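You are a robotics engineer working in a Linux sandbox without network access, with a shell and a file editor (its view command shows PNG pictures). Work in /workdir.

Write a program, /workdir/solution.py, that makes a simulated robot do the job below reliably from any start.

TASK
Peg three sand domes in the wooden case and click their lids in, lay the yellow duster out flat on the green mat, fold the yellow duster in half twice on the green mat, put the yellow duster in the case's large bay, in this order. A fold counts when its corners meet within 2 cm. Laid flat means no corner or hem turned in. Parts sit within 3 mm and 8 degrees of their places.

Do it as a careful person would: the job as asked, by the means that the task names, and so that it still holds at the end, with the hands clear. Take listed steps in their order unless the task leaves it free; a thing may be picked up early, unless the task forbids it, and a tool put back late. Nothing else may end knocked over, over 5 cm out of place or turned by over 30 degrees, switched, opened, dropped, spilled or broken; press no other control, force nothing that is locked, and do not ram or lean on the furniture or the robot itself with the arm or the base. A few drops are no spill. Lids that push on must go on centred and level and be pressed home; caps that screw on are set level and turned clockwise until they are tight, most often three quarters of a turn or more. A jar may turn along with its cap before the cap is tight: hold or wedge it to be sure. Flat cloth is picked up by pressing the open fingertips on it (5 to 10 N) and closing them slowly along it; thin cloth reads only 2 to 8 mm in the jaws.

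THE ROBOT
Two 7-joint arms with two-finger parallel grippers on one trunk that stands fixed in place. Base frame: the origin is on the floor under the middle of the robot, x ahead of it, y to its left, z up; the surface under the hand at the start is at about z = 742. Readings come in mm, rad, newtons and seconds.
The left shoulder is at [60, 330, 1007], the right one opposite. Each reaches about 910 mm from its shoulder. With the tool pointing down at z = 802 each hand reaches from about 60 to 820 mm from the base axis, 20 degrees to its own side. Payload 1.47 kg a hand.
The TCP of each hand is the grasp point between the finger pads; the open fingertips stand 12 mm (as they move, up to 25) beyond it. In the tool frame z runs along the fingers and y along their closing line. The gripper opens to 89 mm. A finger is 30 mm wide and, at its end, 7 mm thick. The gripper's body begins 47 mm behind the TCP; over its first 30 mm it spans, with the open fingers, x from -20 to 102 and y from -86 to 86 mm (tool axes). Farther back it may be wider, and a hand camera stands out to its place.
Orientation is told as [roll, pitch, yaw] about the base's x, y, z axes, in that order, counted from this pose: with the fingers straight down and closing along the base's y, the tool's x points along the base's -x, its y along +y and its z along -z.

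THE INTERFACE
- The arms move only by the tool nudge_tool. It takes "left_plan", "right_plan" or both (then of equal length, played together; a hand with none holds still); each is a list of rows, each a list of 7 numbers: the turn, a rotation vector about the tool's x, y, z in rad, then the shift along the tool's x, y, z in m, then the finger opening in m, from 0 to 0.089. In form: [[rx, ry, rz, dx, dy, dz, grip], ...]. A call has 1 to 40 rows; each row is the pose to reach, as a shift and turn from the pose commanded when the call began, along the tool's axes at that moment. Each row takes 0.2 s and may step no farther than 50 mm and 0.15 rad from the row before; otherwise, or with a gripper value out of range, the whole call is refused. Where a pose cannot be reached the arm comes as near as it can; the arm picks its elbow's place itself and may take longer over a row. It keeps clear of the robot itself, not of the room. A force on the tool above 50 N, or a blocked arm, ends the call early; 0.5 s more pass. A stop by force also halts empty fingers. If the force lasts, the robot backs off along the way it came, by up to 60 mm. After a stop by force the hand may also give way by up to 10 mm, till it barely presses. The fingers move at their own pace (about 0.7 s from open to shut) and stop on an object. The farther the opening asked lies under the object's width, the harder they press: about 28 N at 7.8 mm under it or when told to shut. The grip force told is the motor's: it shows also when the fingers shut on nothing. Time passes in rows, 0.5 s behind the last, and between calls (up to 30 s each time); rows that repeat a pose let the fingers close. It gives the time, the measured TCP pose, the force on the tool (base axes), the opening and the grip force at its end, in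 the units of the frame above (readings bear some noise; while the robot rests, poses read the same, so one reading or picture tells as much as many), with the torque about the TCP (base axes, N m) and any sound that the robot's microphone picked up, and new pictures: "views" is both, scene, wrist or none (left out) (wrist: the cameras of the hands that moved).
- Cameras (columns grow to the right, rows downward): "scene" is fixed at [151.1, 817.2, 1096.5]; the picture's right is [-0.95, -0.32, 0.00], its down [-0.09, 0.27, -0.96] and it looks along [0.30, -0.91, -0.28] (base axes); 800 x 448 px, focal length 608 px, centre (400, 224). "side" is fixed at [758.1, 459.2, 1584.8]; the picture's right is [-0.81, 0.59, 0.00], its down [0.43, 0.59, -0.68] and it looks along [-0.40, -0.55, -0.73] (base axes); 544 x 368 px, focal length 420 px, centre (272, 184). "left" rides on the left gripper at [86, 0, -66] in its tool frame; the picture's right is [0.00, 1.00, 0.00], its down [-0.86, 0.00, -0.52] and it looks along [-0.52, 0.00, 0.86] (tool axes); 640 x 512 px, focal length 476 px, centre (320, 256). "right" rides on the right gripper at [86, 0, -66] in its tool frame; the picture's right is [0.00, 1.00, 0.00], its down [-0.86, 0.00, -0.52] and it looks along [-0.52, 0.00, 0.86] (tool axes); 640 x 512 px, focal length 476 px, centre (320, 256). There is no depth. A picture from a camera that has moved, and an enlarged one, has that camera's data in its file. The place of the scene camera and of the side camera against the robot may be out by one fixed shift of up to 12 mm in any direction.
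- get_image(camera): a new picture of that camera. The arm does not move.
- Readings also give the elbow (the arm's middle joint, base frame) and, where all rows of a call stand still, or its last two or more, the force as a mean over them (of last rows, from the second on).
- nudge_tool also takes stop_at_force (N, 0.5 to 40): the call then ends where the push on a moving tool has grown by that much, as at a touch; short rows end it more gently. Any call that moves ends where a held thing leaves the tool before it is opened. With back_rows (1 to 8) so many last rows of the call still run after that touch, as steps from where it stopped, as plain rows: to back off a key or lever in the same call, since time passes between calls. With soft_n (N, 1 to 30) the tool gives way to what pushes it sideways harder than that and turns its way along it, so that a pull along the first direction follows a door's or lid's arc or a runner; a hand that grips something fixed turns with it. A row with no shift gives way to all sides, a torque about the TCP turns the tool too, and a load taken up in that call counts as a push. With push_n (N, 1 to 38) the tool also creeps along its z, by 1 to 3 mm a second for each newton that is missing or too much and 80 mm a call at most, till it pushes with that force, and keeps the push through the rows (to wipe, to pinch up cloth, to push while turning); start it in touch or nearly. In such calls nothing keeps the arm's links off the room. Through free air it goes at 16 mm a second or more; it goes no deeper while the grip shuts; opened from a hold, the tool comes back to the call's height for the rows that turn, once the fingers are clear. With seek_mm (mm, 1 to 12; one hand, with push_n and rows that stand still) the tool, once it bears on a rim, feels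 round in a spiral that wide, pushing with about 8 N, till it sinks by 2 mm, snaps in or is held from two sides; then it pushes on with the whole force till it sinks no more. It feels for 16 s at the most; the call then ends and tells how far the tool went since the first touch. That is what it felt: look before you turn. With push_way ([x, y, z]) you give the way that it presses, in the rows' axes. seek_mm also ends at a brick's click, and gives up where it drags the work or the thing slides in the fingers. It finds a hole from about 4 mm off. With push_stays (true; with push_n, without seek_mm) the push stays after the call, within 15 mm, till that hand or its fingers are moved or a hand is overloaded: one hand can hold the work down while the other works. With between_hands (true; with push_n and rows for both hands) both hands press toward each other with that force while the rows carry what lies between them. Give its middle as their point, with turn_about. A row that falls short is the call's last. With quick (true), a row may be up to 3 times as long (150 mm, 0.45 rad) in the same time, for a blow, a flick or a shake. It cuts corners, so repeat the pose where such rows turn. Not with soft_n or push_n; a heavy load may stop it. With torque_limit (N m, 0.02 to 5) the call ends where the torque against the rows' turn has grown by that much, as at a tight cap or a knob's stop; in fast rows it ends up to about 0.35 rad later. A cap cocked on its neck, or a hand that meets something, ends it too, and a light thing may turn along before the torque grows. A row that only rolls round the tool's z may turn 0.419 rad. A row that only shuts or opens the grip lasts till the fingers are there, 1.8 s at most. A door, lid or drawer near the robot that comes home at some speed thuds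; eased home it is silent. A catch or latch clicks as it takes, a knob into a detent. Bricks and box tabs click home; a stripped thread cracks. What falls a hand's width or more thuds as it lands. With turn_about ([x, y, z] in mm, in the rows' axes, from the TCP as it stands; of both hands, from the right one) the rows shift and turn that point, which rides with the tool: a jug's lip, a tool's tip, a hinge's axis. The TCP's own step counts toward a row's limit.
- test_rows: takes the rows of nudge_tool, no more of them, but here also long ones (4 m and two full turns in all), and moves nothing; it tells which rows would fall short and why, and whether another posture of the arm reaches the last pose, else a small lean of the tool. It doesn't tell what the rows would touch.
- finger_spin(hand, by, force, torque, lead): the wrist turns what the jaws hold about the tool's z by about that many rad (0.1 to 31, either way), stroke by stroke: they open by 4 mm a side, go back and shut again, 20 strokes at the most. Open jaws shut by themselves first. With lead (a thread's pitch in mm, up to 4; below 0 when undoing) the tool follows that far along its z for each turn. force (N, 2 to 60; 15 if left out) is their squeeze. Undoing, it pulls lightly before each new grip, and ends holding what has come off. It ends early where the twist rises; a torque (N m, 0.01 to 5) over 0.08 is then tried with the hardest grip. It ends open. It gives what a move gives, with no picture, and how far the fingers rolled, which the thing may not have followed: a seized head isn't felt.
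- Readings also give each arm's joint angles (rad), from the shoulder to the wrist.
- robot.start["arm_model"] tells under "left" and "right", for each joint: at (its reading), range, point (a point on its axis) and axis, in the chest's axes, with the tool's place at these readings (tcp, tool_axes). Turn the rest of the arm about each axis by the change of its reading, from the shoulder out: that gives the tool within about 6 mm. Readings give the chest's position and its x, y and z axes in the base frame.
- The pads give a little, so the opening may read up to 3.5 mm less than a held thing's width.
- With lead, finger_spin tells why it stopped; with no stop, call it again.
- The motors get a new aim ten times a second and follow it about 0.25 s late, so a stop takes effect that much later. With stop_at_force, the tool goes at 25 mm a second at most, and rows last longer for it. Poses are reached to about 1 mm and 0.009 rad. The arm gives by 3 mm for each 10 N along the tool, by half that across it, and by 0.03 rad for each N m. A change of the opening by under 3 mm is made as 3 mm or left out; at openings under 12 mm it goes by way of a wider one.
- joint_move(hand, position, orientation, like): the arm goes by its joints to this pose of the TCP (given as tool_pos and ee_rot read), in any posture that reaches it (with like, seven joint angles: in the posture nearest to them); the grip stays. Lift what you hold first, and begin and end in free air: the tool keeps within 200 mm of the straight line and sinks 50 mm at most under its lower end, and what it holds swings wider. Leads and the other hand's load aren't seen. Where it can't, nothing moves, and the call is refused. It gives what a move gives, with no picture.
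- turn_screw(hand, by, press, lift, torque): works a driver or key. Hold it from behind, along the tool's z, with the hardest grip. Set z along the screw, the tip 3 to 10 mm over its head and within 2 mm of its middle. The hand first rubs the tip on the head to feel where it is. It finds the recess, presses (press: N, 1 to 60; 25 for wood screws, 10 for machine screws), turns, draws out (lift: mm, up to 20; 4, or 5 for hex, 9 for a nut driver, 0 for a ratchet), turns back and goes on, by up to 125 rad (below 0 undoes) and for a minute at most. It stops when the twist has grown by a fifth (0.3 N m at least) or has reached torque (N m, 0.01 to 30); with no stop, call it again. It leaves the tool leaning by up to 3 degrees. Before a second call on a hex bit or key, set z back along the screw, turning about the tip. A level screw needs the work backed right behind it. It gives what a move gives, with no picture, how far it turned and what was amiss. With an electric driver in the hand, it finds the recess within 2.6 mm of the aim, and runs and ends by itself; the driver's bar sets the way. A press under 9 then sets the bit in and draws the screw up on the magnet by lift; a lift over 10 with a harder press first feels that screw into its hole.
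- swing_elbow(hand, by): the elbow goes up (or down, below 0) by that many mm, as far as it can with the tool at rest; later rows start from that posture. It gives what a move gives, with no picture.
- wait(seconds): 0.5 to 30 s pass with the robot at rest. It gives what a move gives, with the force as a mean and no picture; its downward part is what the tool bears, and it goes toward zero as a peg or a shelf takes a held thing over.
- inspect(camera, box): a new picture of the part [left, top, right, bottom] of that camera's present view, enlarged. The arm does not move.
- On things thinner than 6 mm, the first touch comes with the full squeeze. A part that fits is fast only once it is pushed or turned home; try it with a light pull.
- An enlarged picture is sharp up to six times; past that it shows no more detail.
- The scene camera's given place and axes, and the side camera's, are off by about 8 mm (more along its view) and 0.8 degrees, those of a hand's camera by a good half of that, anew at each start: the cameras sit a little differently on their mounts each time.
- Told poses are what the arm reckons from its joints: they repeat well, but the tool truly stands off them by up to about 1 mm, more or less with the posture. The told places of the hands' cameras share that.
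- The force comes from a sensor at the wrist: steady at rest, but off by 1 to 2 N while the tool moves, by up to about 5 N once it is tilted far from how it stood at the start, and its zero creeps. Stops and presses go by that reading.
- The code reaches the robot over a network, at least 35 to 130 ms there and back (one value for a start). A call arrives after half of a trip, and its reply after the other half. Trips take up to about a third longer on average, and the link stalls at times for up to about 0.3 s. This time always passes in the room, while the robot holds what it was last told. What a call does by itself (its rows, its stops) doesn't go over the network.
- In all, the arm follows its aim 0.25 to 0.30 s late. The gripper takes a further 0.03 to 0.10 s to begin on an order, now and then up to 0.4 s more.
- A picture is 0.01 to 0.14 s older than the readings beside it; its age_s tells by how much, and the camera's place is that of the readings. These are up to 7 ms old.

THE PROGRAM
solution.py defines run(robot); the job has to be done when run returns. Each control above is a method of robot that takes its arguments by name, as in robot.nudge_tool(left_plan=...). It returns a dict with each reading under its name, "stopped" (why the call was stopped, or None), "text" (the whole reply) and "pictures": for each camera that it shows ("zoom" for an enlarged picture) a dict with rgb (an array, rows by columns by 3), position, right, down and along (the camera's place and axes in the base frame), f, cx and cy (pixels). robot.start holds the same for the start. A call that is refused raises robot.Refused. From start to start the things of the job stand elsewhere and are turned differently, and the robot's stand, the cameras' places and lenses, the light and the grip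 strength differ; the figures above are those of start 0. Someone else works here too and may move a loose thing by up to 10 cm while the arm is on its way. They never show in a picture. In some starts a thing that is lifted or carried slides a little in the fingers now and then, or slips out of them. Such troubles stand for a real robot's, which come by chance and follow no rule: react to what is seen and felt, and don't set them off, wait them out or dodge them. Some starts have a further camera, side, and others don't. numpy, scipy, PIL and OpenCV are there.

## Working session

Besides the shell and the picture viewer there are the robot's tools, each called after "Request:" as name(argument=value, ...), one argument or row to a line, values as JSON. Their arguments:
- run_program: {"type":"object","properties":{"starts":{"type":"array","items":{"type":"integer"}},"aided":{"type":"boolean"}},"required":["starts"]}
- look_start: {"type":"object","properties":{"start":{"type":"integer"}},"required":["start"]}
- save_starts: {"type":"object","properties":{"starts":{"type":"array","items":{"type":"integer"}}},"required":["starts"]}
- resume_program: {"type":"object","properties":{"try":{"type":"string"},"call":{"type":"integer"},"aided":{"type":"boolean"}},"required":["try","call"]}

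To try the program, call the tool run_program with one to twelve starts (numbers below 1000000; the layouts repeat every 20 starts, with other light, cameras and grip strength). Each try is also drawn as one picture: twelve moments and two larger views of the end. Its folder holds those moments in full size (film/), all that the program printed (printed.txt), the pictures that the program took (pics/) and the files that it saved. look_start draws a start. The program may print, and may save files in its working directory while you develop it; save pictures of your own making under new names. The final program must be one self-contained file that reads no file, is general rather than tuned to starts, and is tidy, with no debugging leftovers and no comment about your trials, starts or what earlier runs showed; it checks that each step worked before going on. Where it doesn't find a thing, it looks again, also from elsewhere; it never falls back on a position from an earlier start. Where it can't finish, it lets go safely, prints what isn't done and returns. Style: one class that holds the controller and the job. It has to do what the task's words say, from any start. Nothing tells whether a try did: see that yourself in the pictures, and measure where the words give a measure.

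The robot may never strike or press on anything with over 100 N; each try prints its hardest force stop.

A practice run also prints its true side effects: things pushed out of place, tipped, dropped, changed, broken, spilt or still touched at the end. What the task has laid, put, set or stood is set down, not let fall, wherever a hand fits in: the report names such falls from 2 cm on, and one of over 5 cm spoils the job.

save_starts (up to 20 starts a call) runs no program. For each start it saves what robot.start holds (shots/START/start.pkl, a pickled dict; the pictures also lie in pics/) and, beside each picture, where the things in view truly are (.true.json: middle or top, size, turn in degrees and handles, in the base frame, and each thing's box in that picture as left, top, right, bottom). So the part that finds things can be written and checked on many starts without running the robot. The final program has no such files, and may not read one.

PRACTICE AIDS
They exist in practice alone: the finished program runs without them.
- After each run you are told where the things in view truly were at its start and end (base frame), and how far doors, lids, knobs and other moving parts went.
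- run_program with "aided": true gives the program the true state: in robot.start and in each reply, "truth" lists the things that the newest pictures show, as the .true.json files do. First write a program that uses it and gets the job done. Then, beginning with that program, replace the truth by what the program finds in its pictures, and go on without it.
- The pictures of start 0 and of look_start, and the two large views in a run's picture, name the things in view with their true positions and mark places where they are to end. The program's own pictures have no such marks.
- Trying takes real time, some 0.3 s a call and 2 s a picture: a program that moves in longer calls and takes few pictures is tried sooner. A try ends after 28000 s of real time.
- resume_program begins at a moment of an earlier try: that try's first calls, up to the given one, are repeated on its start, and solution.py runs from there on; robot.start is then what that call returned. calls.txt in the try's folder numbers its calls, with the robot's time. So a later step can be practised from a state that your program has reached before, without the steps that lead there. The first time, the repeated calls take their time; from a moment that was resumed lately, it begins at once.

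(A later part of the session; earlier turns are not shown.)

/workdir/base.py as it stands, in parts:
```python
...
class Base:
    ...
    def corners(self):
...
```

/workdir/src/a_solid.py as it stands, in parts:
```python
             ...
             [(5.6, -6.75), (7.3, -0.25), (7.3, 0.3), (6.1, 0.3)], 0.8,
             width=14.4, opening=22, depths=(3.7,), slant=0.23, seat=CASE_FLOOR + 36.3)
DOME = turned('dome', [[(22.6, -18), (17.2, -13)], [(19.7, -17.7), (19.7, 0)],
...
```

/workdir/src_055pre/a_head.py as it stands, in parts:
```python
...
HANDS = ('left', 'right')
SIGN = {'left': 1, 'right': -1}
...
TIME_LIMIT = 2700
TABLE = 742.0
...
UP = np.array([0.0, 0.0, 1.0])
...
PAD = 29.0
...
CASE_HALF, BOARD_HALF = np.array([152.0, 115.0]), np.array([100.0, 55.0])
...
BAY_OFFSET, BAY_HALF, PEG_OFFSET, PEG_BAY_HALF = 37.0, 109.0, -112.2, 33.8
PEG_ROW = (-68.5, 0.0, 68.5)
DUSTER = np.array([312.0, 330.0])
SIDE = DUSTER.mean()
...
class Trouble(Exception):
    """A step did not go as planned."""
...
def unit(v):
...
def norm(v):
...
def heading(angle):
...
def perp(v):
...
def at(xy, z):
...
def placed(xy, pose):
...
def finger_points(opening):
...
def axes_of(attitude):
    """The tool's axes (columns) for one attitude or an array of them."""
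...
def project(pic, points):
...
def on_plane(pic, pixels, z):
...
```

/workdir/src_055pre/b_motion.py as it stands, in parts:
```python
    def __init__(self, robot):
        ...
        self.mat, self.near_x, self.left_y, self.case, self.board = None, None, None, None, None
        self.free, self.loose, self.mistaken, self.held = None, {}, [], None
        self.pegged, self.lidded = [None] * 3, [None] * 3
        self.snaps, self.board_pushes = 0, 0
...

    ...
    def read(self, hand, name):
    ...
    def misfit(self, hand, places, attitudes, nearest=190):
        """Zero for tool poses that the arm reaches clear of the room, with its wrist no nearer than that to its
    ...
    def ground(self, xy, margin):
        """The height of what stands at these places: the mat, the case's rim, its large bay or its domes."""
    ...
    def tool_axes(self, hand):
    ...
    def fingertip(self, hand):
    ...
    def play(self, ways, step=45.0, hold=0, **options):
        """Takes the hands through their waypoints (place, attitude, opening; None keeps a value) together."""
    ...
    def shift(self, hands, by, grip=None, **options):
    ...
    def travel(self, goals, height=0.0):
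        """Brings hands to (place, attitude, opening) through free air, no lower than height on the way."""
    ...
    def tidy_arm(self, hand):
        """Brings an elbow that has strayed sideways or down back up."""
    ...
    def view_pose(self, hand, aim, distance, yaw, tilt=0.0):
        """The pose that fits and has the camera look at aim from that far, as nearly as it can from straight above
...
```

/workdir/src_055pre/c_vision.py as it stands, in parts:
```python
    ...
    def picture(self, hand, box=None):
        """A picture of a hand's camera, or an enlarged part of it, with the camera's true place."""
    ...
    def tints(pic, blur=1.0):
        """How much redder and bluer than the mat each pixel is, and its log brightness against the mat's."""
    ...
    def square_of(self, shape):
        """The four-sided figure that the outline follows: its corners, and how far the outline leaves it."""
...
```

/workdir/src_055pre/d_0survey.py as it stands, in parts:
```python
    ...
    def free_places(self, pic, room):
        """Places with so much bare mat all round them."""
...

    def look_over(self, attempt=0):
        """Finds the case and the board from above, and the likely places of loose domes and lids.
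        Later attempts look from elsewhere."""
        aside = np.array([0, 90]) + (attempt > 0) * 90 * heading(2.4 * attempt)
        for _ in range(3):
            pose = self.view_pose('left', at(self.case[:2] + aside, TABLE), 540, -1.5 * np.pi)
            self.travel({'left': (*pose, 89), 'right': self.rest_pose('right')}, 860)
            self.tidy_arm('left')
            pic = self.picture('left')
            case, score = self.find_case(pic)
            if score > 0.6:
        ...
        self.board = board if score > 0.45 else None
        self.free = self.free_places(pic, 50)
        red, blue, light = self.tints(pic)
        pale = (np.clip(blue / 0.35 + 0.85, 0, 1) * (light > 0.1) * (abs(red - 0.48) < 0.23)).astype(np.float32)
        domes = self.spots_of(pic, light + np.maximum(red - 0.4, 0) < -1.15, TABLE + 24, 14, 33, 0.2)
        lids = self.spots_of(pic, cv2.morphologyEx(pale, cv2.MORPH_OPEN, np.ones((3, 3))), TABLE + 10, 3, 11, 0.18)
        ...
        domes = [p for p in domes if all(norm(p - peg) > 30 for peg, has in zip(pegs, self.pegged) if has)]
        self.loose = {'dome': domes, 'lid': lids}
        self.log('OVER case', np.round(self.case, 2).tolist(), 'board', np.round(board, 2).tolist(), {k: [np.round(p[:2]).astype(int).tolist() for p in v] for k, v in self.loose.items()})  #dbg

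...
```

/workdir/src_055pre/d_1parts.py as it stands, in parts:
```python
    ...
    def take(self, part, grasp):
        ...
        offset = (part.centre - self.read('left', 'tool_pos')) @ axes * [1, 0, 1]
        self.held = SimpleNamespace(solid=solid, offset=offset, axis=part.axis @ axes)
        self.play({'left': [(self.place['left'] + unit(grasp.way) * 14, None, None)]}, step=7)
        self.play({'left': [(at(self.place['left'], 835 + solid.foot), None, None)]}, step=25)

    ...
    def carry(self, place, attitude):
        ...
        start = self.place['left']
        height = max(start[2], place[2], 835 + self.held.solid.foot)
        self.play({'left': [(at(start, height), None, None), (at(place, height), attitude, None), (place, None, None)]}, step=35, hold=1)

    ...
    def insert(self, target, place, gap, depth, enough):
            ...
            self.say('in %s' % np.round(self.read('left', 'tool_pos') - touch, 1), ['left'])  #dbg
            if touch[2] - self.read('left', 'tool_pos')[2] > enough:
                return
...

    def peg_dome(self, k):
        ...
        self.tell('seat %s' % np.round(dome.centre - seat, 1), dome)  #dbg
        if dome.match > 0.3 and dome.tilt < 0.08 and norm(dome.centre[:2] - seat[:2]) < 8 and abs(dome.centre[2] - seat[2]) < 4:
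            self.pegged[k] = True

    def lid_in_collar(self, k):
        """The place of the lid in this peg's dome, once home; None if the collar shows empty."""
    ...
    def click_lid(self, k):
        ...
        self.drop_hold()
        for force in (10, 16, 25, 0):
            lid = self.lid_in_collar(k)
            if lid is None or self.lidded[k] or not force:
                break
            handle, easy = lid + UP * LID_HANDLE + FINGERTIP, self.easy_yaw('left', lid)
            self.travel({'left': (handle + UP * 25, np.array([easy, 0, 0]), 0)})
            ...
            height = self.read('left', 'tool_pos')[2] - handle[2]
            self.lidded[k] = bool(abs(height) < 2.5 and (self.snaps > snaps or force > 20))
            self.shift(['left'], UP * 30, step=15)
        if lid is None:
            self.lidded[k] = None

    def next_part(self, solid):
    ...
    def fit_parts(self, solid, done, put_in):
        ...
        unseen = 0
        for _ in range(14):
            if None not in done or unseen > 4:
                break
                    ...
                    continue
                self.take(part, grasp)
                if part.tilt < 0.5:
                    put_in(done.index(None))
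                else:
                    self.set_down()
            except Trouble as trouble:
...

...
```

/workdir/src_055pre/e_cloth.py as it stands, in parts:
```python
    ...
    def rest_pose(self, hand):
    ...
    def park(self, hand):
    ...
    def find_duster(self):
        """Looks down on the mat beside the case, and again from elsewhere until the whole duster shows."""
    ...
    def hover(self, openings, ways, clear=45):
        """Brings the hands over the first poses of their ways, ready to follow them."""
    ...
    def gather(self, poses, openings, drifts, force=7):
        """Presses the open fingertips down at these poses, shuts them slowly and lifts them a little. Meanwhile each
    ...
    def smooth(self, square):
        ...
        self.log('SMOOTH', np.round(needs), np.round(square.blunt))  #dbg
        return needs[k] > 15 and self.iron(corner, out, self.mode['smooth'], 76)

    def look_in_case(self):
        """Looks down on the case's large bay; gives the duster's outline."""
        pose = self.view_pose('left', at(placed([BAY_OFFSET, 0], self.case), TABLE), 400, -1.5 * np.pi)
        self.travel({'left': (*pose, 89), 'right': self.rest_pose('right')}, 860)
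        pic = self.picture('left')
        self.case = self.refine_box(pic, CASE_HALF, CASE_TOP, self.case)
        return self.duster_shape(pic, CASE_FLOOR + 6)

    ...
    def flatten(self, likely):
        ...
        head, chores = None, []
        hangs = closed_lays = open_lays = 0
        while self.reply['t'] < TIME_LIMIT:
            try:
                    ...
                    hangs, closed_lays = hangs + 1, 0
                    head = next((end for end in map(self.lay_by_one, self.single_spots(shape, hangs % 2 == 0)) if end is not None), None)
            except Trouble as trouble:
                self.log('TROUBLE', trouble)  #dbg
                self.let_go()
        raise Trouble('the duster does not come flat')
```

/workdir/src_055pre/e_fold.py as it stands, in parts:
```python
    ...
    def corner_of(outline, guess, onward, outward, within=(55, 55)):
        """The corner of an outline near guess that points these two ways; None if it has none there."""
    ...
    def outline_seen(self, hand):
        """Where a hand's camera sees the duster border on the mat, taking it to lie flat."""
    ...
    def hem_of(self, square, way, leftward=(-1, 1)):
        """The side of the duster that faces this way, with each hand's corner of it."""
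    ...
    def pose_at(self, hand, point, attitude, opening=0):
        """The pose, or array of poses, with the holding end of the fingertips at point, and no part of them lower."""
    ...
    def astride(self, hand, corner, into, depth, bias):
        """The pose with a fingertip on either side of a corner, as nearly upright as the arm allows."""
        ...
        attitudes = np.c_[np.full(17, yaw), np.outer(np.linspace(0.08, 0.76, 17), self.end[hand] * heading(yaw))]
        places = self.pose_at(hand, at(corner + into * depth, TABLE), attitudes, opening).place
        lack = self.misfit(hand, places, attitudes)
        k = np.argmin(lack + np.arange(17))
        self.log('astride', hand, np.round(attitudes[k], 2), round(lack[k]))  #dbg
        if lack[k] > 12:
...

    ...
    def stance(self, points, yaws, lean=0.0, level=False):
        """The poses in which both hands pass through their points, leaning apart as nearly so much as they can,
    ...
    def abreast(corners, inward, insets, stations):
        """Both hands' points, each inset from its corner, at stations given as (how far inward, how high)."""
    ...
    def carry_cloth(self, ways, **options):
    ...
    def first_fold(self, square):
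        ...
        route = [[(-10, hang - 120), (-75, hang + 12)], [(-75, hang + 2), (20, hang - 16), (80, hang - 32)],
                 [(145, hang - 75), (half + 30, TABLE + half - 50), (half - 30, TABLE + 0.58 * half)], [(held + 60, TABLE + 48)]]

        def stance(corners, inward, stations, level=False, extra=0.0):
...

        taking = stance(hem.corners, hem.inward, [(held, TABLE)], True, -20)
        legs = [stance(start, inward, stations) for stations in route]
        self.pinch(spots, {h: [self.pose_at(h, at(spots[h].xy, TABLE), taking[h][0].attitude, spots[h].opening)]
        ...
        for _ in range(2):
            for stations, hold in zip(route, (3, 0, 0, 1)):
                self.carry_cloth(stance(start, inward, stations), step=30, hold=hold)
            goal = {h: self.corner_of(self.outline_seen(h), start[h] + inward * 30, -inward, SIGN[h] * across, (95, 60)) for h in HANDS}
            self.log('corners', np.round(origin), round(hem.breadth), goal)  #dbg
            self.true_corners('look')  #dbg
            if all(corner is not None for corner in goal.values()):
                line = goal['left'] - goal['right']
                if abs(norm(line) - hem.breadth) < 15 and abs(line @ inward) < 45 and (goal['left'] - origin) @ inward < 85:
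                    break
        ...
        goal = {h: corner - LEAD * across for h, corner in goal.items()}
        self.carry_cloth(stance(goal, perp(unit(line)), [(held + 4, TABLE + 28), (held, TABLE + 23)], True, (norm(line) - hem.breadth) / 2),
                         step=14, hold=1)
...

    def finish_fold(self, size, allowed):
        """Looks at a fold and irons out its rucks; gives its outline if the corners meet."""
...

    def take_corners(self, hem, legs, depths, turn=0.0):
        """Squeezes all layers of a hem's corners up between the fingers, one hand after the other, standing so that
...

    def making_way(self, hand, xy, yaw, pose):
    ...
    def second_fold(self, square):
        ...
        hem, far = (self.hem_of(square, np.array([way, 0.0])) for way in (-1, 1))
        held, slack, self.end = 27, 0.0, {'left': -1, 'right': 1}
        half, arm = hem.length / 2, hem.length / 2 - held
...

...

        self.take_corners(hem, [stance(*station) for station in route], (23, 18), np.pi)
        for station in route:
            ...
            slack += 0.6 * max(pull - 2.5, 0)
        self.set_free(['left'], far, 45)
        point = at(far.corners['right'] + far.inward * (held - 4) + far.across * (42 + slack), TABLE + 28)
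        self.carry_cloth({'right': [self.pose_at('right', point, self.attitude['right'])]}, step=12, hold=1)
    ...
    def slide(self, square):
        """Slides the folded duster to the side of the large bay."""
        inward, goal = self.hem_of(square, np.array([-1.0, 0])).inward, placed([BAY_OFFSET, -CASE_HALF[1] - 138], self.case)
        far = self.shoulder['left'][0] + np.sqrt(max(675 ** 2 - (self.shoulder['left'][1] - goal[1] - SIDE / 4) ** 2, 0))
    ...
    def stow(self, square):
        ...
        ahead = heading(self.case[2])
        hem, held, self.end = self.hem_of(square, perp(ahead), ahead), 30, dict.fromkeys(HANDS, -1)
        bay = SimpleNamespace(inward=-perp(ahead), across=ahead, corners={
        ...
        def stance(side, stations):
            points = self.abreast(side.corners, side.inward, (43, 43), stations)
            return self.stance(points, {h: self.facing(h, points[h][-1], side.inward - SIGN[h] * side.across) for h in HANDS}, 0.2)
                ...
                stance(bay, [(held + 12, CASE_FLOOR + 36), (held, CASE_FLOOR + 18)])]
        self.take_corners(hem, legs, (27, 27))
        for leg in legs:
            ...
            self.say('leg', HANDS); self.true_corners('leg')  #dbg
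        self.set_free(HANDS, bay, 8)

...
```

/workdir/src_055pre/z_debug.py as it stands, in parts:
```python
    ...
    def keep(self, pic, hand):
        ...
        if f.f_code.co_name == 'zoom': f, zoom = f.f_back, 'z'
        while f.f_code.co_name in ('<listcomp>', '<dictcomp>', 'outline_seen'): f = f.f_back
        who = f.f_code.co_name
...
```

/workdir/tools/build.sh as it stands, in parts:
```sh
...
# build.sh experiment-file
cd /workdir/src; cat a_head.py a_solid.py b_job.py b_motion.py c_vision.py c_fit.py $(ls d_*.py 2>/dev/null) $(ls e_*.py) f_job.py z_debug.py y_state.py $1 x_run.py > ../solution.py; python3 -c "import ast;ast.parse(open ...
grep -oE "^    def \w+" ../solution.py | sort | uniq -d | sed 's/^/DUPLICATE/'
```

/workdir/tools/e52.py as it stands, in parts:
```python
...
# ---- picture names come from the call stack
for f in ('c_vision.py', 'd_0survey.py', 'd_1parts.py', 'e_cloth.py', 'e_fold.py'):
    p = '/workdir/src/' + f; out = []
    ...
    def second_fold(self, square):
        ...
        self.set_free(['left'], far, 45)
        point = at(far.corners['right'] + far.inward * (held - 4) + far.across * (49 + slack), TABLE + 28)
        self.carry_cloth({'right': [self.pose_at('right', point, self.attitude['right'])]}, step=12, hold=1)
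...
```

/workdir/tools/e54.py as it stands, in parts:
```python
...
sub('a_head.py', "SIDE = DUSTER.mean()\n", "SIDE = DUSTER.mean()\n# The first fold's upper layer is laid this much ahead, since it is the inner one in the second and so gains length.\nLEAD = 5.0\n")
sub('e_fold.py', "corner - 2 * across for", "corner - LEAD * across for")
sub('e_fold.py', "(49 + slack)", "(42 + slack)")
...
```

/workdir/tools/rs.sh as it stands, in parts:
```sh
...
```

```bash
cd /workdir/tools; cat > e56.py <<'E'
from ed import *
# ---- parts
sub('a_solid.py', "depths=(3.7,)", "depths=(3.7, 2.2)")
sub('b_motion.py', "self.free, self.loose, self.mistaken, self.held = None, {}, [], None", "self.free, self.loose, self.mistaken, self.cocked, self.held = None, {}, [], [], None")
sub('d_1parts.py', "self.held = SimpleNamespace(solid=solid, offset=offset, axis=part.axis @ axes)", "self.held = SimpleNamespace(solid=solid, offset=offset, taken=offset, axis=part.axis @ axes)")
sub('d_1parts.py', "at(self.place['left'], 835 + solid.foot)", "at(self.place['left'], CARRY_HEIGHT)")
sub('d_1parts.py', "835 + self.held.solid.foot)", "CARRY_HEIGHT)")
sub('a_head.py', "PEG_ROW = (", "CARRY_HEIGHT = TABLE + 96\nPEG_ROW = (")
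sub('d_1parts.py', """        Where it bears on the rim, it is lifted and aimed again, a hair aside from the third time on.\"\"\"""",
"""        Where it bears on the rim, it is lifted and aimed again, a hair aside from the third time on. The camera
        is unsure of the part's height in the fingers, so the height at which it was taken counts too.\"\"\"""")
sub('d_1parts.py', """            if touch[2] - self.read('left', 'tool_pos')[2] > enough:""", """            risen = np.clip(self.held.taken[2] - self.held.offset[2], 0, 1.2)
            if touch[2] + risen - self.read('left', 'tool_pos')[2] > enough:""")
sub('d_1parts.py', """        The arm gives outward under a push, so the hand draws inward by as much.\"\"\"""", """        The arm gives outward under a push, so the hand draws inward by as much. A lid that will not snap is cocked,
        and has to be taken out again.\"\"\"""")
sub('d_1parts.py', """        for force in (10, 16, 25, 0):
            lid = self.lid_in_collar(k)
            if lid is None or self.lidded[k] or not force:
                break
""", """        home = False
        for force in (10, 16, 22, 0):
            lid = self.lid_in_collar(k)
            if lid is None or home or not force:
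                break
""")
sub('d_1parts.py', """            self.lidded[k] = bool(abs(height) < 2.5 and (self.snaps > snaps or force > 20))
            self.shift(['left'], UP * 30, step=15)
        if lid is None:
            self.lidded[k] = None
""", """            home = abs(height) < 2.5 and (self.snaps > snaps or force > 20 and height < -0.5)
            self.shift(['left'], UP * 30, step=15)
        self.lidded[k] = bool(home and lid is not None)
        self.cocked = [] if home or lid is None else [lid + UP * 3]
""")
sub('b_motion.py', "self.pegged, self.lidded = [None] * 3, [None] * 3", "self.pegged, self.lidded = [False] * 3, [False] * 3")
sub('d_1parts.py', """        if dome.match > 0.3 and dome.tilt < 0.08 and norm(dome.centre[:2] - seat[:2]) < 8 and abs(dome.centre[2] - seat[2]) < 4:
            self.pegged[k] = True
""", """        self.pegged[k] = dome.match > 0.3 and dome.tilt < 0.08 and norm(dome.centre[:2] - seat[:2]) < 8 and abs(dome.centre[2] - seat[2]) < 4
""")
sub('d_1parts.py', """        for _ in range(14):
            if None not in done or unseen > 4:""", """        for _ in range(20):
            if all(done) or unseen > 7:""")
sub('d_1parts.py', """                self.take(part, grasp)
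                if part.tilt < 0.5:
                    put_in(done.index(None))
""", """                self.take(part, grasp)
                self.cocked = [p for p in self.cocked if p is not part.guess]
                if part.tilt < 0.5:
                    put_in(done.index(False))
""")
sub('d_0survey.py', """        Later attempts look from elsewhere.\"\"\"
        aside = np.array([0, 90]) + (attempt > 0) * 90 * heading(2.4 * attempt)
        for _ in range(3):
            pose = self.view_pose('left', at(self.case[:2] + aside, TABLE), 540, -1.5 * np.pi)
            self.travel({'left': (*pose, 89), 'right': self.rest_pose('right')}, 860)
            self.tidy_arm('left')
            pic = self.picture('left')
            case, score""", """        Later attempts look from elsewhere, and then farther afield.\"\"\"
        aside = np.array([0, 90]) + (attempt > 0) * 90 * heading(2.4 * attempt)
        for _ in range(3):
            pic = self.look_down(self.case[:2] + aside, 540)
            case, score""")
sub('d_0survey.py', """        self.free = self.free_places(pic, 50)
""", """        self.free = self.free_places(pic, 50)
        if attempt > 1:
            pic = self.look_down(self.case[:2] + [70, 130] + heading(2.4 * attempt) * [130, 260], 540)
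""")
sub('d_0survey.py', """    def look_over(self""", """    def look_down(self, xy, distance):
        \"\"\"The left camera's picture from over a place, with the right hand out of the way.\"\"\"
        pose = self.view_pose('left', at(xy, TABLE), distance, -1.5 * np.pi)
        self.travel({'left': (*pose, 89), 'right': self.rest_pose('right')}, 860)
        self.tidy_arm('left')
        return self.picture('left')

    def look_over(self""")
sub('d_0survey.py', "{'dome': domes, 'lid': lids}", "{'dome': domes, 'lid': self.cocked + lids}")
sub('e_cloth.py', """        pose = self.view_pose('left', at(placed([BAY_OFFSET, 0], self.case), TABLE), 400, -1.5 * np.pi)
        self.travel({'left': (*pose, 89), 'right': self.rest_pose('right')}, 860)
        pic = self.picture('left')
""", """        pic = self.look_down(placed([BAY_OFFSET, 0], self.case), 400)
""")
sub('z_debug.py', "('<listcomp>', '<dictcomp>', 'outline_seen')", "('<listcomp>', '<dictcomp>', 'outline_seen', 'look_down')")
# ---- cloth
sub('e_cloth.py', "self.mode['smooth']", "0.025")
sub('e_cloth.py', """        hangs = closed_lays = open_lays = 0
        while self.reply['t'] < TIME_LIMIT:""", """        hangs = closed_lays = open_lays = troubles = 0
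        while self.reply['t'] < TIME_LIMIT and troubles < 9:""")
sub('e_cloth.py', """if end is not None), None)
            except Trouble as trouble:
                self.log('TROUBLE', trouble)  #dbg
""", """if end is not None), None)
                troubles = 0
            except Trouble as trouble:
                self.log('TROUBLE', trouble)  #dbg
                troubles += 1
""")
sub('e_fold.py', """        places = self.pose_at(hand, at(corner + into * depth, TABLE), attitudes, opening).place
        lack = self.misfit(hand, places, attitudes)
""", """        places = self.pose_at(hand, at(corner + into * depth, TABLE), attitudes, opening).place
        fingers = places[:, None] + finger_points(opening) @ axes_of(attitudes).transpose(0, 2, 1)
        lack = self.misfit(hand, places, attitudes) + 50 * (self.ground(fingers, 4) > np.maximum(fingers[..., 2], TABLE)).any(1)
""")
sub('e_fold.py', """                 [(145, hang - 75), (half + 30, TABLE + half - 50), (half - 30, TABLE + 0.58 * half)], [(held + 60, TABLE + 48)]]
""", """                 [(145, hang - 75), (half + 30, TABLE + half - 50), (half - 30, TABLE + 0.58 * half)], [(held + 60, TABLE + 48)]]
""")
sub('e_fold.py', """        taking = stance(hem.corners, hem.inward, [(held, TABLE)], True, -20)
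""", """        def corners_from(stations):
            self.carry_cloth(stance(start, inward, stations), step=30, hold=1)
            seen = {h: self.corner_of(self.outline_seen(h), start[h] + inward * 30, -inward, SIGN[h] * across, (95, 60)) for h in HANDS}
            self.log('corners', np.round(origin), round(hem.breadth), {h: c if c is None else np.round(c).tolist() for h, c in seen.items()})  #dbg
            self.true_corners('look')  #dbg
            return seen if all(corner is not None for corner in seen.values()) else None

        taking = stance(hem.corners, hem.inward, [(held, TABLE)], True, -20)
""")
sub('e_fold.py', """            for stations, hold in zip(route, (3, 0, 0, 1)):
                self.carry_cloth(stance(start, inward, stations), step=30, hold=hold)
            goal = {h: self.corner_of(self.outline_seen(h), start[h] + inward * 30, -inward, SIGN[h] * across, (95, 60)) for h in HANDS}
            self.log('corners', np.round(origin), round(hem.breadth), goal)  #dbg
            self.true_corners('look')  #dbg
            if all(corner is not None for corner in goal.values()):
""", """            for stations, hold in zip(route, (3, 0, 0)):
                self.carry_cloth(stance(start, inward, stations), step=30, hold=hold)
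            goal = corners_from(route[-1]) or corners_from([(held + 22, TABLE + 48)])
            if goal:
""")
sub('e_fold.py', "abs(line @ inward) < 45 and", "abs(line @ inward) < 55 and")
sub('e_fold.py', "[(held + 4, TABLE + 28), (held, TABLE + 23)]", "[(held + 2, TABLE + 28), (held - 3, TABLE + 23)]")
meth('e_fold.py', 'take_corners', '''
    def layer_left(self, hand):
        """Whether a corner still lies on the mat under the fingertips that were to lift it."""
        pic, axes = self.picture(hand), self.tool_axes(hand)
        red, blue, _ = self.tints(pic)
        under = on_plane(pic, project(pic, self.fingertip(hand) + axes[:, 0] * PAD / 2), TABLE)
        beside = np.stack(np.meshgrid(np.arange(1, 13.0), np.r_[-14:-4.0, 5:15.0], [0], indexing='ij'), -1)[:, :, 0]
        pixels = project(pic, under + beside @ axes.T * [1, 1, 0]).astype(np.float32)
        yellow = cv2.remap(((blue < -0.33) & (red > 0.25)).astype(np.float32), pixels, None, cv2.INTER_LINEAR)
        self.log('layer left', round(yellow[:, :10].mean(), 2), round(yellow[:, 10:].mean(), 2), self.read(hand, 'width')); self.true_corners('checked')  #dbg
        return yellow.mean() > 0.35 or min(yellow[:, :10].mean(), yellow[:, 10:].mean()) > 0.1

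    def take_corners(self, hem, legs, depths, turn=0.0):
        """Squeezes all layers of a hem's corners up between the fingers, one hand after the other, standing so that
        they can follow these legs and turn outward by so much. A hand that misses a layer takes a deeper bite."""
        into = {h: unit(hem.inward - SIGN[h] * hem.across) for h in HANDS}
        self.park('right')
        for h, least in zip(HANDS, depths):
            corner = hem.corners[h]
            for depth in least + np.array([0, 6, 12]):
                way = [self.astride(h, corner, into[h], depth, -SIGN[h] * turn / 2)]
                if h == 'left':
                    other = self.astride('right', hem.corners['right'], into['right'], depths[1], turn / 2)
                    way.append(self.making_way(h, corner + into[h] * (depth + 14) - hem.across * 10, way[0].attitude[0], other))
                self.hover({h: way[0].opening}, {h: way + [leg[h][-1] for leg in legs]}, 35)
                seen = self.corner_of(self.outline_seen(h), corner, -hem.inward, SIGN[h] * hem.across, (40, 40)) if depth == least else None
                self.log('corner', h, depth, np.round(corner), None if seen is None else np.round(seen))  #dbg
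                if seen is not None:
                    for pose in way:
                        pose.place = pose.place + at(seen - corner, 0)
                    corner = seen
                self.gather({h: way[0]}, {h: way[0].opening}, {h: at(into[h], 0) / 4}, 8)
                self.true_corners('pinched')  #dbg
                caught = self.read(h, 'width') > 1.5
                if caught and h == 'left':
                    self.shift([h], at(into[h] * 9, 18), step=12, hold=1)
                    caught = not self.layer_left(h)
                if caught:
                    break
                self.log('MISS astride', h, self.read(h, 'width'))  #dbg
                self.play({h: [(way[0].place + UP * 20, None, None), (None, None, 30)]}, step=12, hold=1)
            else:
                raise Trouble('a corner was missed')
            if way[1:]:
                self.carry_cloth({h: way[1:]})
        return self.read('left', 'width')

    def check_layers(self, width):
        """Makes sure that the left hand, which holds the open corner, has kept the width of all its layers."""
        if self.read('left', 'width') < min(width - 0.45, 2.7):
            raise Trouble('a layer slipped')
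''')
sub('e_fold.py', "held, slack, self.end = 27, 0.0,", "held, slack, self.end = 31, 0.0,")
sub('e_fold.py', "        self.take_corners(hem, [stance(*station) for station in route], (23, 18), np.pi)", "        width = self.take_corners(hem, [stance(*station) for station in route], (26, 22), np.pi)")
sub('e_fold.py', "        self.set_free(['left'], far, 45)\n", "        self.check_layers(width)\n        self.set_free(['left'], far, 45)\n")
sub('e_fold.py', "far.across * (42 + slack)", "far.across * (49 + slack)")
sub('e_fold.py', "-CASE_HALF[1] - 138]", "-CASE_HALF[1] - 146]")
sub('e_fold.py', "perp(ahead), ahead), 30, dict", "perp(ahead), ahead), 34, dict")
sub('e_fold.py', "points = self.abreast(side.corners, side.inward, (43, 43), stations)", "points = self.abreast(side.corners, side.inward, (46, 43), stations)")
sub('e_fold.py', "        self.take_corners(hem, legs, (27, 27))", "        width = self.take_corners(hem, legs, (self.mode['bite'], 29))")
sub('e_fold.py', "        self.set_free(HANDS, bay, 8)", "        self.check_layers(width)\n        self.set_free(HANDS, bay, 8)")
E
python3 e56.py; cd ..; cat > src/x_full.py <<'E'

    MODE = dict(allow=(9.5, 20, 20), limit=1350, bite=35)

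    def test(self):
        self.log('MODE', self.mode)
        self.work()
        self.log('FINISHED'); self.gaps('final')
        while self.truth and all(self.lidded) and self.reply['t'] < self.mode['limit'] - 400:
            self.put_duster_away()
            self.log('FINISHED'); self.gaps('final')
            self.travel({h: self.rest_pose(h) for h in HANDS}, 860)
E
cat > src/x_res.py <<'E'

    MODE = dict(state='046_start104', allow=(9.5, 20, 20), bite=20)

    def test(self):
        self.setup(self.mode['state'])
        for h in HANDS: self.picture(h)
        self.tag = 'fold1'
        square = self.square_of(self.find_duster())
        size = DUSTER[::1 if self.hem_of(square, np.array([0, 1.0])).breadth < SIDE else -1]
        square = self.finish_fold(size / [1, 2], 8.5)
        self.tag = 'raw'
        self.second_fold(square)
        self.slide(self.folded(self.find_duster(), size / 2, 40))
        self.tag = 'slid'
        self.iron_corners(self.folded(self.find_duster(), size / 2, 40), HANDS)
        self.tag = 'fold2'
        square = self.folded(self.find_duster(), size / 2, 30)
        self.tag = 'bay0'
        self.stow(square)
        self.iron_corners(self.duster_in_bay(size / 2, 40), ['left'])
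        self.tag = 'bay'
        self.duster_in_bay(size / 2, 30)
E
sed -i 's/bite=20/bite=35/' src/x_res.py; tools/build.sh x_res.py; grep -n "None" src/d_1parts.py | grep -i "pegged\|lidded\|done"; cat tools/mockall.py | head -30
```

```text
277:        self.lidded[k] = bool(home and lid is not None)
import sys; sys.path[:0]=['/workdir','/workdir/tools']
from mock import *
import os; os.chdir('/workdir/tmp')
for k in map(int,sys.argv[1:]):
    m=Mock(k); j=Job(m); m.job=j; nop=lambda *a:None
    j.say=j.keep=j.cloth_truth=j.peek=j.gaps=j.zoom=j.true_corners=j.watch=nop
    j.log=lambda *a,**k:(print(*a,**k) if a[0][:4] in os.environ.get('SHOW','DO TROU iron MISS').split() else None)
    c=j.thing('wooden case')['centre']; x0=max(c[0]-166,330+0.5*max(0,c[1]-70)); yl=c[1]-170; o=np.array([x0,yl]); j.truth=None; m.start['truth']=None
    j.case=np.r_[c[:2],0.]; j.mat=j.case[:2]-[191,660]; j.wall=j.mat[1]-30; j.near_x=x0; j.left_y=yl
    j.outline_seen=lambda *a:np.zeros((0,2)); j.corner_of=lambda o,g,*a:g
    print('=====',k,c); j.posture('left',*j.rest_pose('left')[:2]); j.posture('right',*j.rest_pose('right')[:2]); t=time.time()
    dx,dy=35,75
    sl=np.array([max(min(c[0]+37,60+np.sqrt(675**2-(330-(c[1]-253)-80)**2)-80),x0+65),c[1]-253])
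    def ear(x,k):
        p=list(o+np.array([[312,-15],[0,-15],[0,-345],[312,-345]],float)+[x,0]); q=p[k]
        return np.array(p[:k]+[q+unit(p[k-1]-q)*25,q+unit(p[k-3]-q)*25]+p[k+1:])
    bay=rect(j.case[:2]+[37,0],0,160,165)
    m.polys=[bay]*int(os.environ.get('NB',0))+[ear(0,0),ear(0,0),ear(75,0),ear(75,3),ear(75,1),ear(0,1),ear(0,1),ear(0,1),ear(0,2),rect(o+[156,-187],0,312,330),rect(o+[dx+156,-dy-83],0,312,165),rect(o+[dx+232,-dy-83],0,160,165),*[rect(sl,0,160,165)]*2,bay,bay]
    if os.environ.get('NB'): m.polys=[bay]*60; j.fetch_back(j.find_duster()); print('fetched',m.r['t']); continue
    j.look_over=nop; j.refine_box=lambda p,h,t,c:c
    print(j.put_duster_away(),'cpu %.0f'%(time.time()-t),'margin %.0f'%m.marg,'t %.0f'%m.r['t'])
```

```bash
cd /workdir; sed -i 's/j.look_over=nop;/j.layer_left=lambda h:False; j.look_over=nop;/; s/c\[1\]-253/c[1]-261/g' tools/mockall.py; timeout 500 python3 tools/mockall.py 0 6 11 14 2>&1 | tail -40 | cut -c1-150
```

```text
iron left [555.  82.] [0.71 0.71] 0.05 cost 0.02
None cpu 12 margin 275 t 339
===== 11 [540.0, 200.0, 754.0]
DO hem-1
DO 1
iron left [782.  16.] [0.71 0.71] 0.025 cost 0.20
DO smooth
iron right [ 782. -315.] [ 0.71 -0.71] 0.025 cost 0.07
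DO smooth
DO -1
DO hem+1
DO 1
iron right [394.  16.] [-0.71  0.71] 0.025 cost 0.04
DO smooth
iron right [ 394. -314.] [-0.71 -0.71] 0.025 cost 0.05
DO smooth
   MISFIT right 15 [723. -59. 770.] [-1.57 -0.02  0.05] span [640.] bend [1.21] roll [-1.22] wall [0.] {'push_n': 4}
iron right [ 635. -144.] [-0. -1.] 0.05 cost 0.03
iron right [657.  22.] [0.71 0.71] 0.05 cost 0.02
iron left [655. 282.] [0.71 0.71] 0.05 cost 0.02
None cpu 13 margin 159 t 339
===== 14 [440.0, 200.0, 754.0]
DO hem-1
DO 1
iron left [782.  16.] [0.71 0.71] 0.025 cost 0.20
DO smooth
iron right [ 782. -315.] [ 0.71 -0.71] 0.025 cost 0.07
DO smooth
DO -1
DO hem+1
DO 1
iron right [394.  17.] [-0.71  0.71] 0.025 cost 0.04
DO smooth
iron right [ 394. -314.] [-0.71 -0.71] 0.025 cost 0.05
DO smooth
   MISFIT right 15 [723. -59. 770.] [-1.57 -0.02  0.05] span [640.] bend [1.21] roll [-1.22] wall [0.] {'push_n': 4}
iron right [ 535. -144.] [ 0. -1.] 0.05 cost 0.01
iron right [557.  23.] [0.71 0.71] 0.05 cost 0.02
iron left [555. 282.] [0.71 0.71] 0.05 cost 0.02
None cpu 12 margin 160 t 339
```

Request:
resume_program(
  try="046_start104",
  call=136,
  aided=true,
)

```text
start 104: the program ran to its end; ended at 336 s after 73 calls; force stops 0; side effects: none; picture: runs/055_start104/film.png
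truly, at the start (base frame, mm): collared sand dome middle [256.0, 309.0, 765.0], turned -124.0 degrees; collared sand dome middle [355.0, 274.0, 768.0], turned -90.0 degrees; collared sand dome middle [469.0, 269.0, 765.0], turned -32.0 degrees; cast lid middle [312.0, 216.0, 756.0], turned -46.0 degrees; cast lid middle [251.0, 188.0, 748.0], turned 120.0 degrees; cast lid middle [352.0, 224.0, 756.0], turned 47.0 degrees; yellow duster middle [535.0, -333.0, 761.0], its own corners [[525.0, -357.0, 743.0], [410.0, -370.0, 752.0], [497.0, -377.0, 743.0], [664.0, -325.0, 743.0]], 30% lying open; green mat top [591.0, 10.0, 742.0], turned -90.0 degrees; case's large bay top [427.0, 50.0, 748.0], turned -90.0 degrees; wooden case middle [390.0, 50.0, 754.0], turned -90.0 degrees; dome board middle [355.0, 250.0, 746.0], turned -90.0 degrees
truly, at the end (base frame, mm): collared sand dome middle [256.0, 309.0, 765.0], turned -124.0 degrees; collared sand dome middle [355.0, 274.0, 768.0], turned -90.0 degrees; collared sand dome middle [469.0, 269.0, 765.0], turned -32.0 degrees; cast lid middle [312.0, 216.0, 756.0], turned -46.0 degrees; cast lid middle [251.0, 188.0, 748.0], turned 120.0 degrees; cast lid middle [352.0, 224.0, 756.0], turned 47.0 degrees; yellow duster middle [471.0, -176.0, 755.0], its own corners [[537.0, -124.0, 743.0], [532.0, -119.0, 745.0], [557.0, -149.0, 743.0], [582.0, -100.0, 746.0]], 24% lying open; green mat top [591.0, 10.0, 742.0], turned -90.0 degrees; case's large bay top [427.0, 50.0, 748.0], turned -90.0 degrees; dome board middle [355.0, 250.0, 746.0], turned -90.0 degrees; wooden case middle [390.0, 50.0, 754.0], turned -90.0 degrees
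real 359
```

```bash
cd /workdir; tools/rs.sh; python3 tools/f2.py '055*'; ls runs/055_start104/*.png | tr '\n' ' ' | sed 's/runs.055_start104.//g'
```

```text
/workdir/runs/055_start104
 242.3 FOLDED fold1 off 4.6 [330. 156.] over [2.0, -0.0, 7.0, 1.0] wavy 2 blunt [3.0, 2.0, 2.0, 1.0] skew 2 rucks 0
 242.3 GAPS fold1 [[168, -3, 1], [168, -2, 3], [-170, -1, 3], [-167, 5, 1]] near [2.0, 2.0, 7.0, 7.0] max 338
 242.3 SMOOTH [0. 0. 0. 0.] [3. 2. 2. 1.]
 245.9 astride left [-6.95 -0.06  0.05] 0
 245.9 astride right [-2.36 -0.06 -0.06] 0
 245.9 way [-6.95  0.15 -0.25] 25
 250.3 corner left 26 [ 343. -170.] [ 344. -170.]
 260.5   TRUE pinched [[677, -177, 1], [674, -173, 3], [361, -189, 53], [358, -187, 25]]
 261.8 layer left 0.0 0.0 2.9
 261.8   TRUE checked [[677, -177, 1], [674, -174, 3], [367, -195, 70], [364, -193, 43]]
 263.6 astride right [-2.36 -0.06 -0.06] 0
 265.5 corner right 22 [ 342. -329.] [ 337. -323.]
 274.9   TRUE pinched [[667, -182, 1], [661, -178, 3], [358, -195, 51], [361, -201, 23]]
 277.3 pull 1.3 0.0 [2.9, 2.9]
 279.6 pull 6.8 0.0 [2.9, 2.9]
 281.9 pull 5.9 2.6 [2.9, 2.9]
 284.4 pull 2.0 4.6 [2.9, 2.9]
 284.4 far {'left': [682.0, -175.0], 'right': [680.0, -334.0]} {'left': [-15.0, -2.0], 'right': [-19.0, -6.0]}
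 286.2 pull 3.0 4.6 [2.9, 2.9]
 286.2 end l [644.2, -200.8, 787.1] o[-3.93, 0.0, -0.9] F[0.0, -2.9, 1.1] w2.9 ff23.1
 286.2   TRUE end [[665, -181, 1], [659, -177, 3], [638, -192, 44], [646, -218, 33]]
 290.2 GAPS freed [[-1, 10, 1], [-7, 14, 4], [12, -10, 2], [-5, -14, 27]] near [8.0, 8.0, 24.0, 30.0] max 36
 291.8 end r [646.5, -298.6, 798.0] o[-5.51, -0.05, 0.85] F[-0.4, -0.1, 0.0] w2.9 ff25.6
 291.8   TRUE end [[665, -181, 1], [659, -177, 3], [683, -210, 1], [666, -212, 26]]
 295.5 GAPS freed [[-3, 12, 1], [-9, 16, 3], [14, -14, 1], [-1, -15, 24]] near [7.0, 7.0, 27.0, 27.0] max 38
 298.6 FOLDED raw off 20.7 [165. 156.] over [13.0, 2.0, -3.0, 2.0] wavy 16 blunt [8.0, 1.0, 21.0, 3.0] skew 19 rucks 110
 298.6 GAPS raw [[-3, 12, 1], [-9, 16, 3], [14, -14, 1], [-1, -15, 24]] near [7.0, 7.0, 27.0, 27.0] max 38
 309.2 slid r [426.7, -211.1, 760.8] o[-3.15, -0.0, 0.0] F[1.2, -0.5, 3.7] w80.3 ff1.8
 313.3 FOLDED slid off 21.1 [165. 156.] over [14.0, 3.0, -1.0, 4.0] wavy 17 blunt [6.0, 2.0, 21.0, 1.0] skew 16 rucks 43
 313.3 GAPS slid [[-4, 12, 1], [-10, 15, 4], [14, -13, 1], [-1, -13, 22]] near [7.0, 7.0, 26.0, 26.0] max 37
 313.3 iron right [ 480. -291.] [-0.14 -0.99] 0.05 cost 0.01
 323.3 ironed r [487.4, -238.8, 761.3] o[-3.27, -0.0, -0.04] F[-0.1, 0.6, 1.2] w88.3 ff0.3
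 324.4 iron right [ 525. -134.] [0.8 0.6] 0.05 cost 0.02
 333.0 ironed r [490.0, -161.2, 760.7] o[-4.07, 0.04, 0.02] F[-1.7, -0.4, 4.6] w75.2 ff0.7
 336.1 FOLDED fold2 off 74.9 [165. 156.] over [14.0, 7.0, -61.0, 40.0] wavy 11 blunt [6.0, 1.0, 7.0, 7.0] skew 34 rucks 715
 336.1 GAPS fold2 [[-15, -1, 1], [-20, 4, 3], [5, -26, 1], [30, 23, 4]] near [7.0, 7.0, 32.0, 51.0] max 55
Traceback (most recent call last):
  File "solution.py", line 2274, in run
    job.test()
    ~~~~~~~~^^
  File "solution.py", line 2259, in test
    square = self.folded(self.find_duster(), size / 2, 30)
  File "solution.py", line 2107, in folded
    raise Trouble("the duster's corners do not meet")
<run_path>.Trouble: the duster's corners do not meet

runs/055_start104 242.3
   end    L2   -6   4  2  L3  -27 -11 43  L4  -19 -37 32  max 52
   freed  L2   -6   4  3  L3   13 -20  1  L4   -4 -24 26  max 36
   end    L2   -6   4  2  L3   18 -29  0  L4    1 -31 25  max 42
   freed  L2   -6   4  2  L3   17 -26  0  L4    2 -27 23  max 38
   raw    L2   -6   4  2  L3   17 -26  0  L4    2 -27 23  max 38
   slid   L2   -6   3  3  L3   18 -25  0  L4    3 -25 21  max 37
   fold2  L2   -5   5  2  L3   20 -25  0  L4   45  24  3  max 55
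film.png p001_fold1_right.png p002_fold1_right.png p003_zfold1_right.png p004_zfold1_right.png p005_raw-take_corners_left.png p006_raw-layer_left_left.png p007_raw-take_corners_right.png p008_raw-second_fold_left.png p009_zraw-set_free_left.png p010_zraw-set_free_right.png p011_raw_right.png p012_slid_right.png p013_fold2_right.png p014_zfold2_right.png 
```

```bash
cd /workdir/runs/055_start104; python3 ../../tools/montage.py ../../m.png 3 600 p006*.png p008*.png p009*.png p011*.png p012*.png p013*.png; cd ../..; python3 tools/tr.py runs/055_start104 324 334 right | cut -c1-200
```

```text
Traceback (most recent call last):
  File "/workdir/tools/tr.py", line 3, in <module>
    for l in open('/workdir/runs/%s/track.txt'%d):
             ~~~~^^^^^^^^^^^^^^^^^^^^^^^^^^^^^^^^
FileNotFoundError: [Errno 2] No such file or directory: '/workdir/runs/runs/055_start104/track.txt'
```

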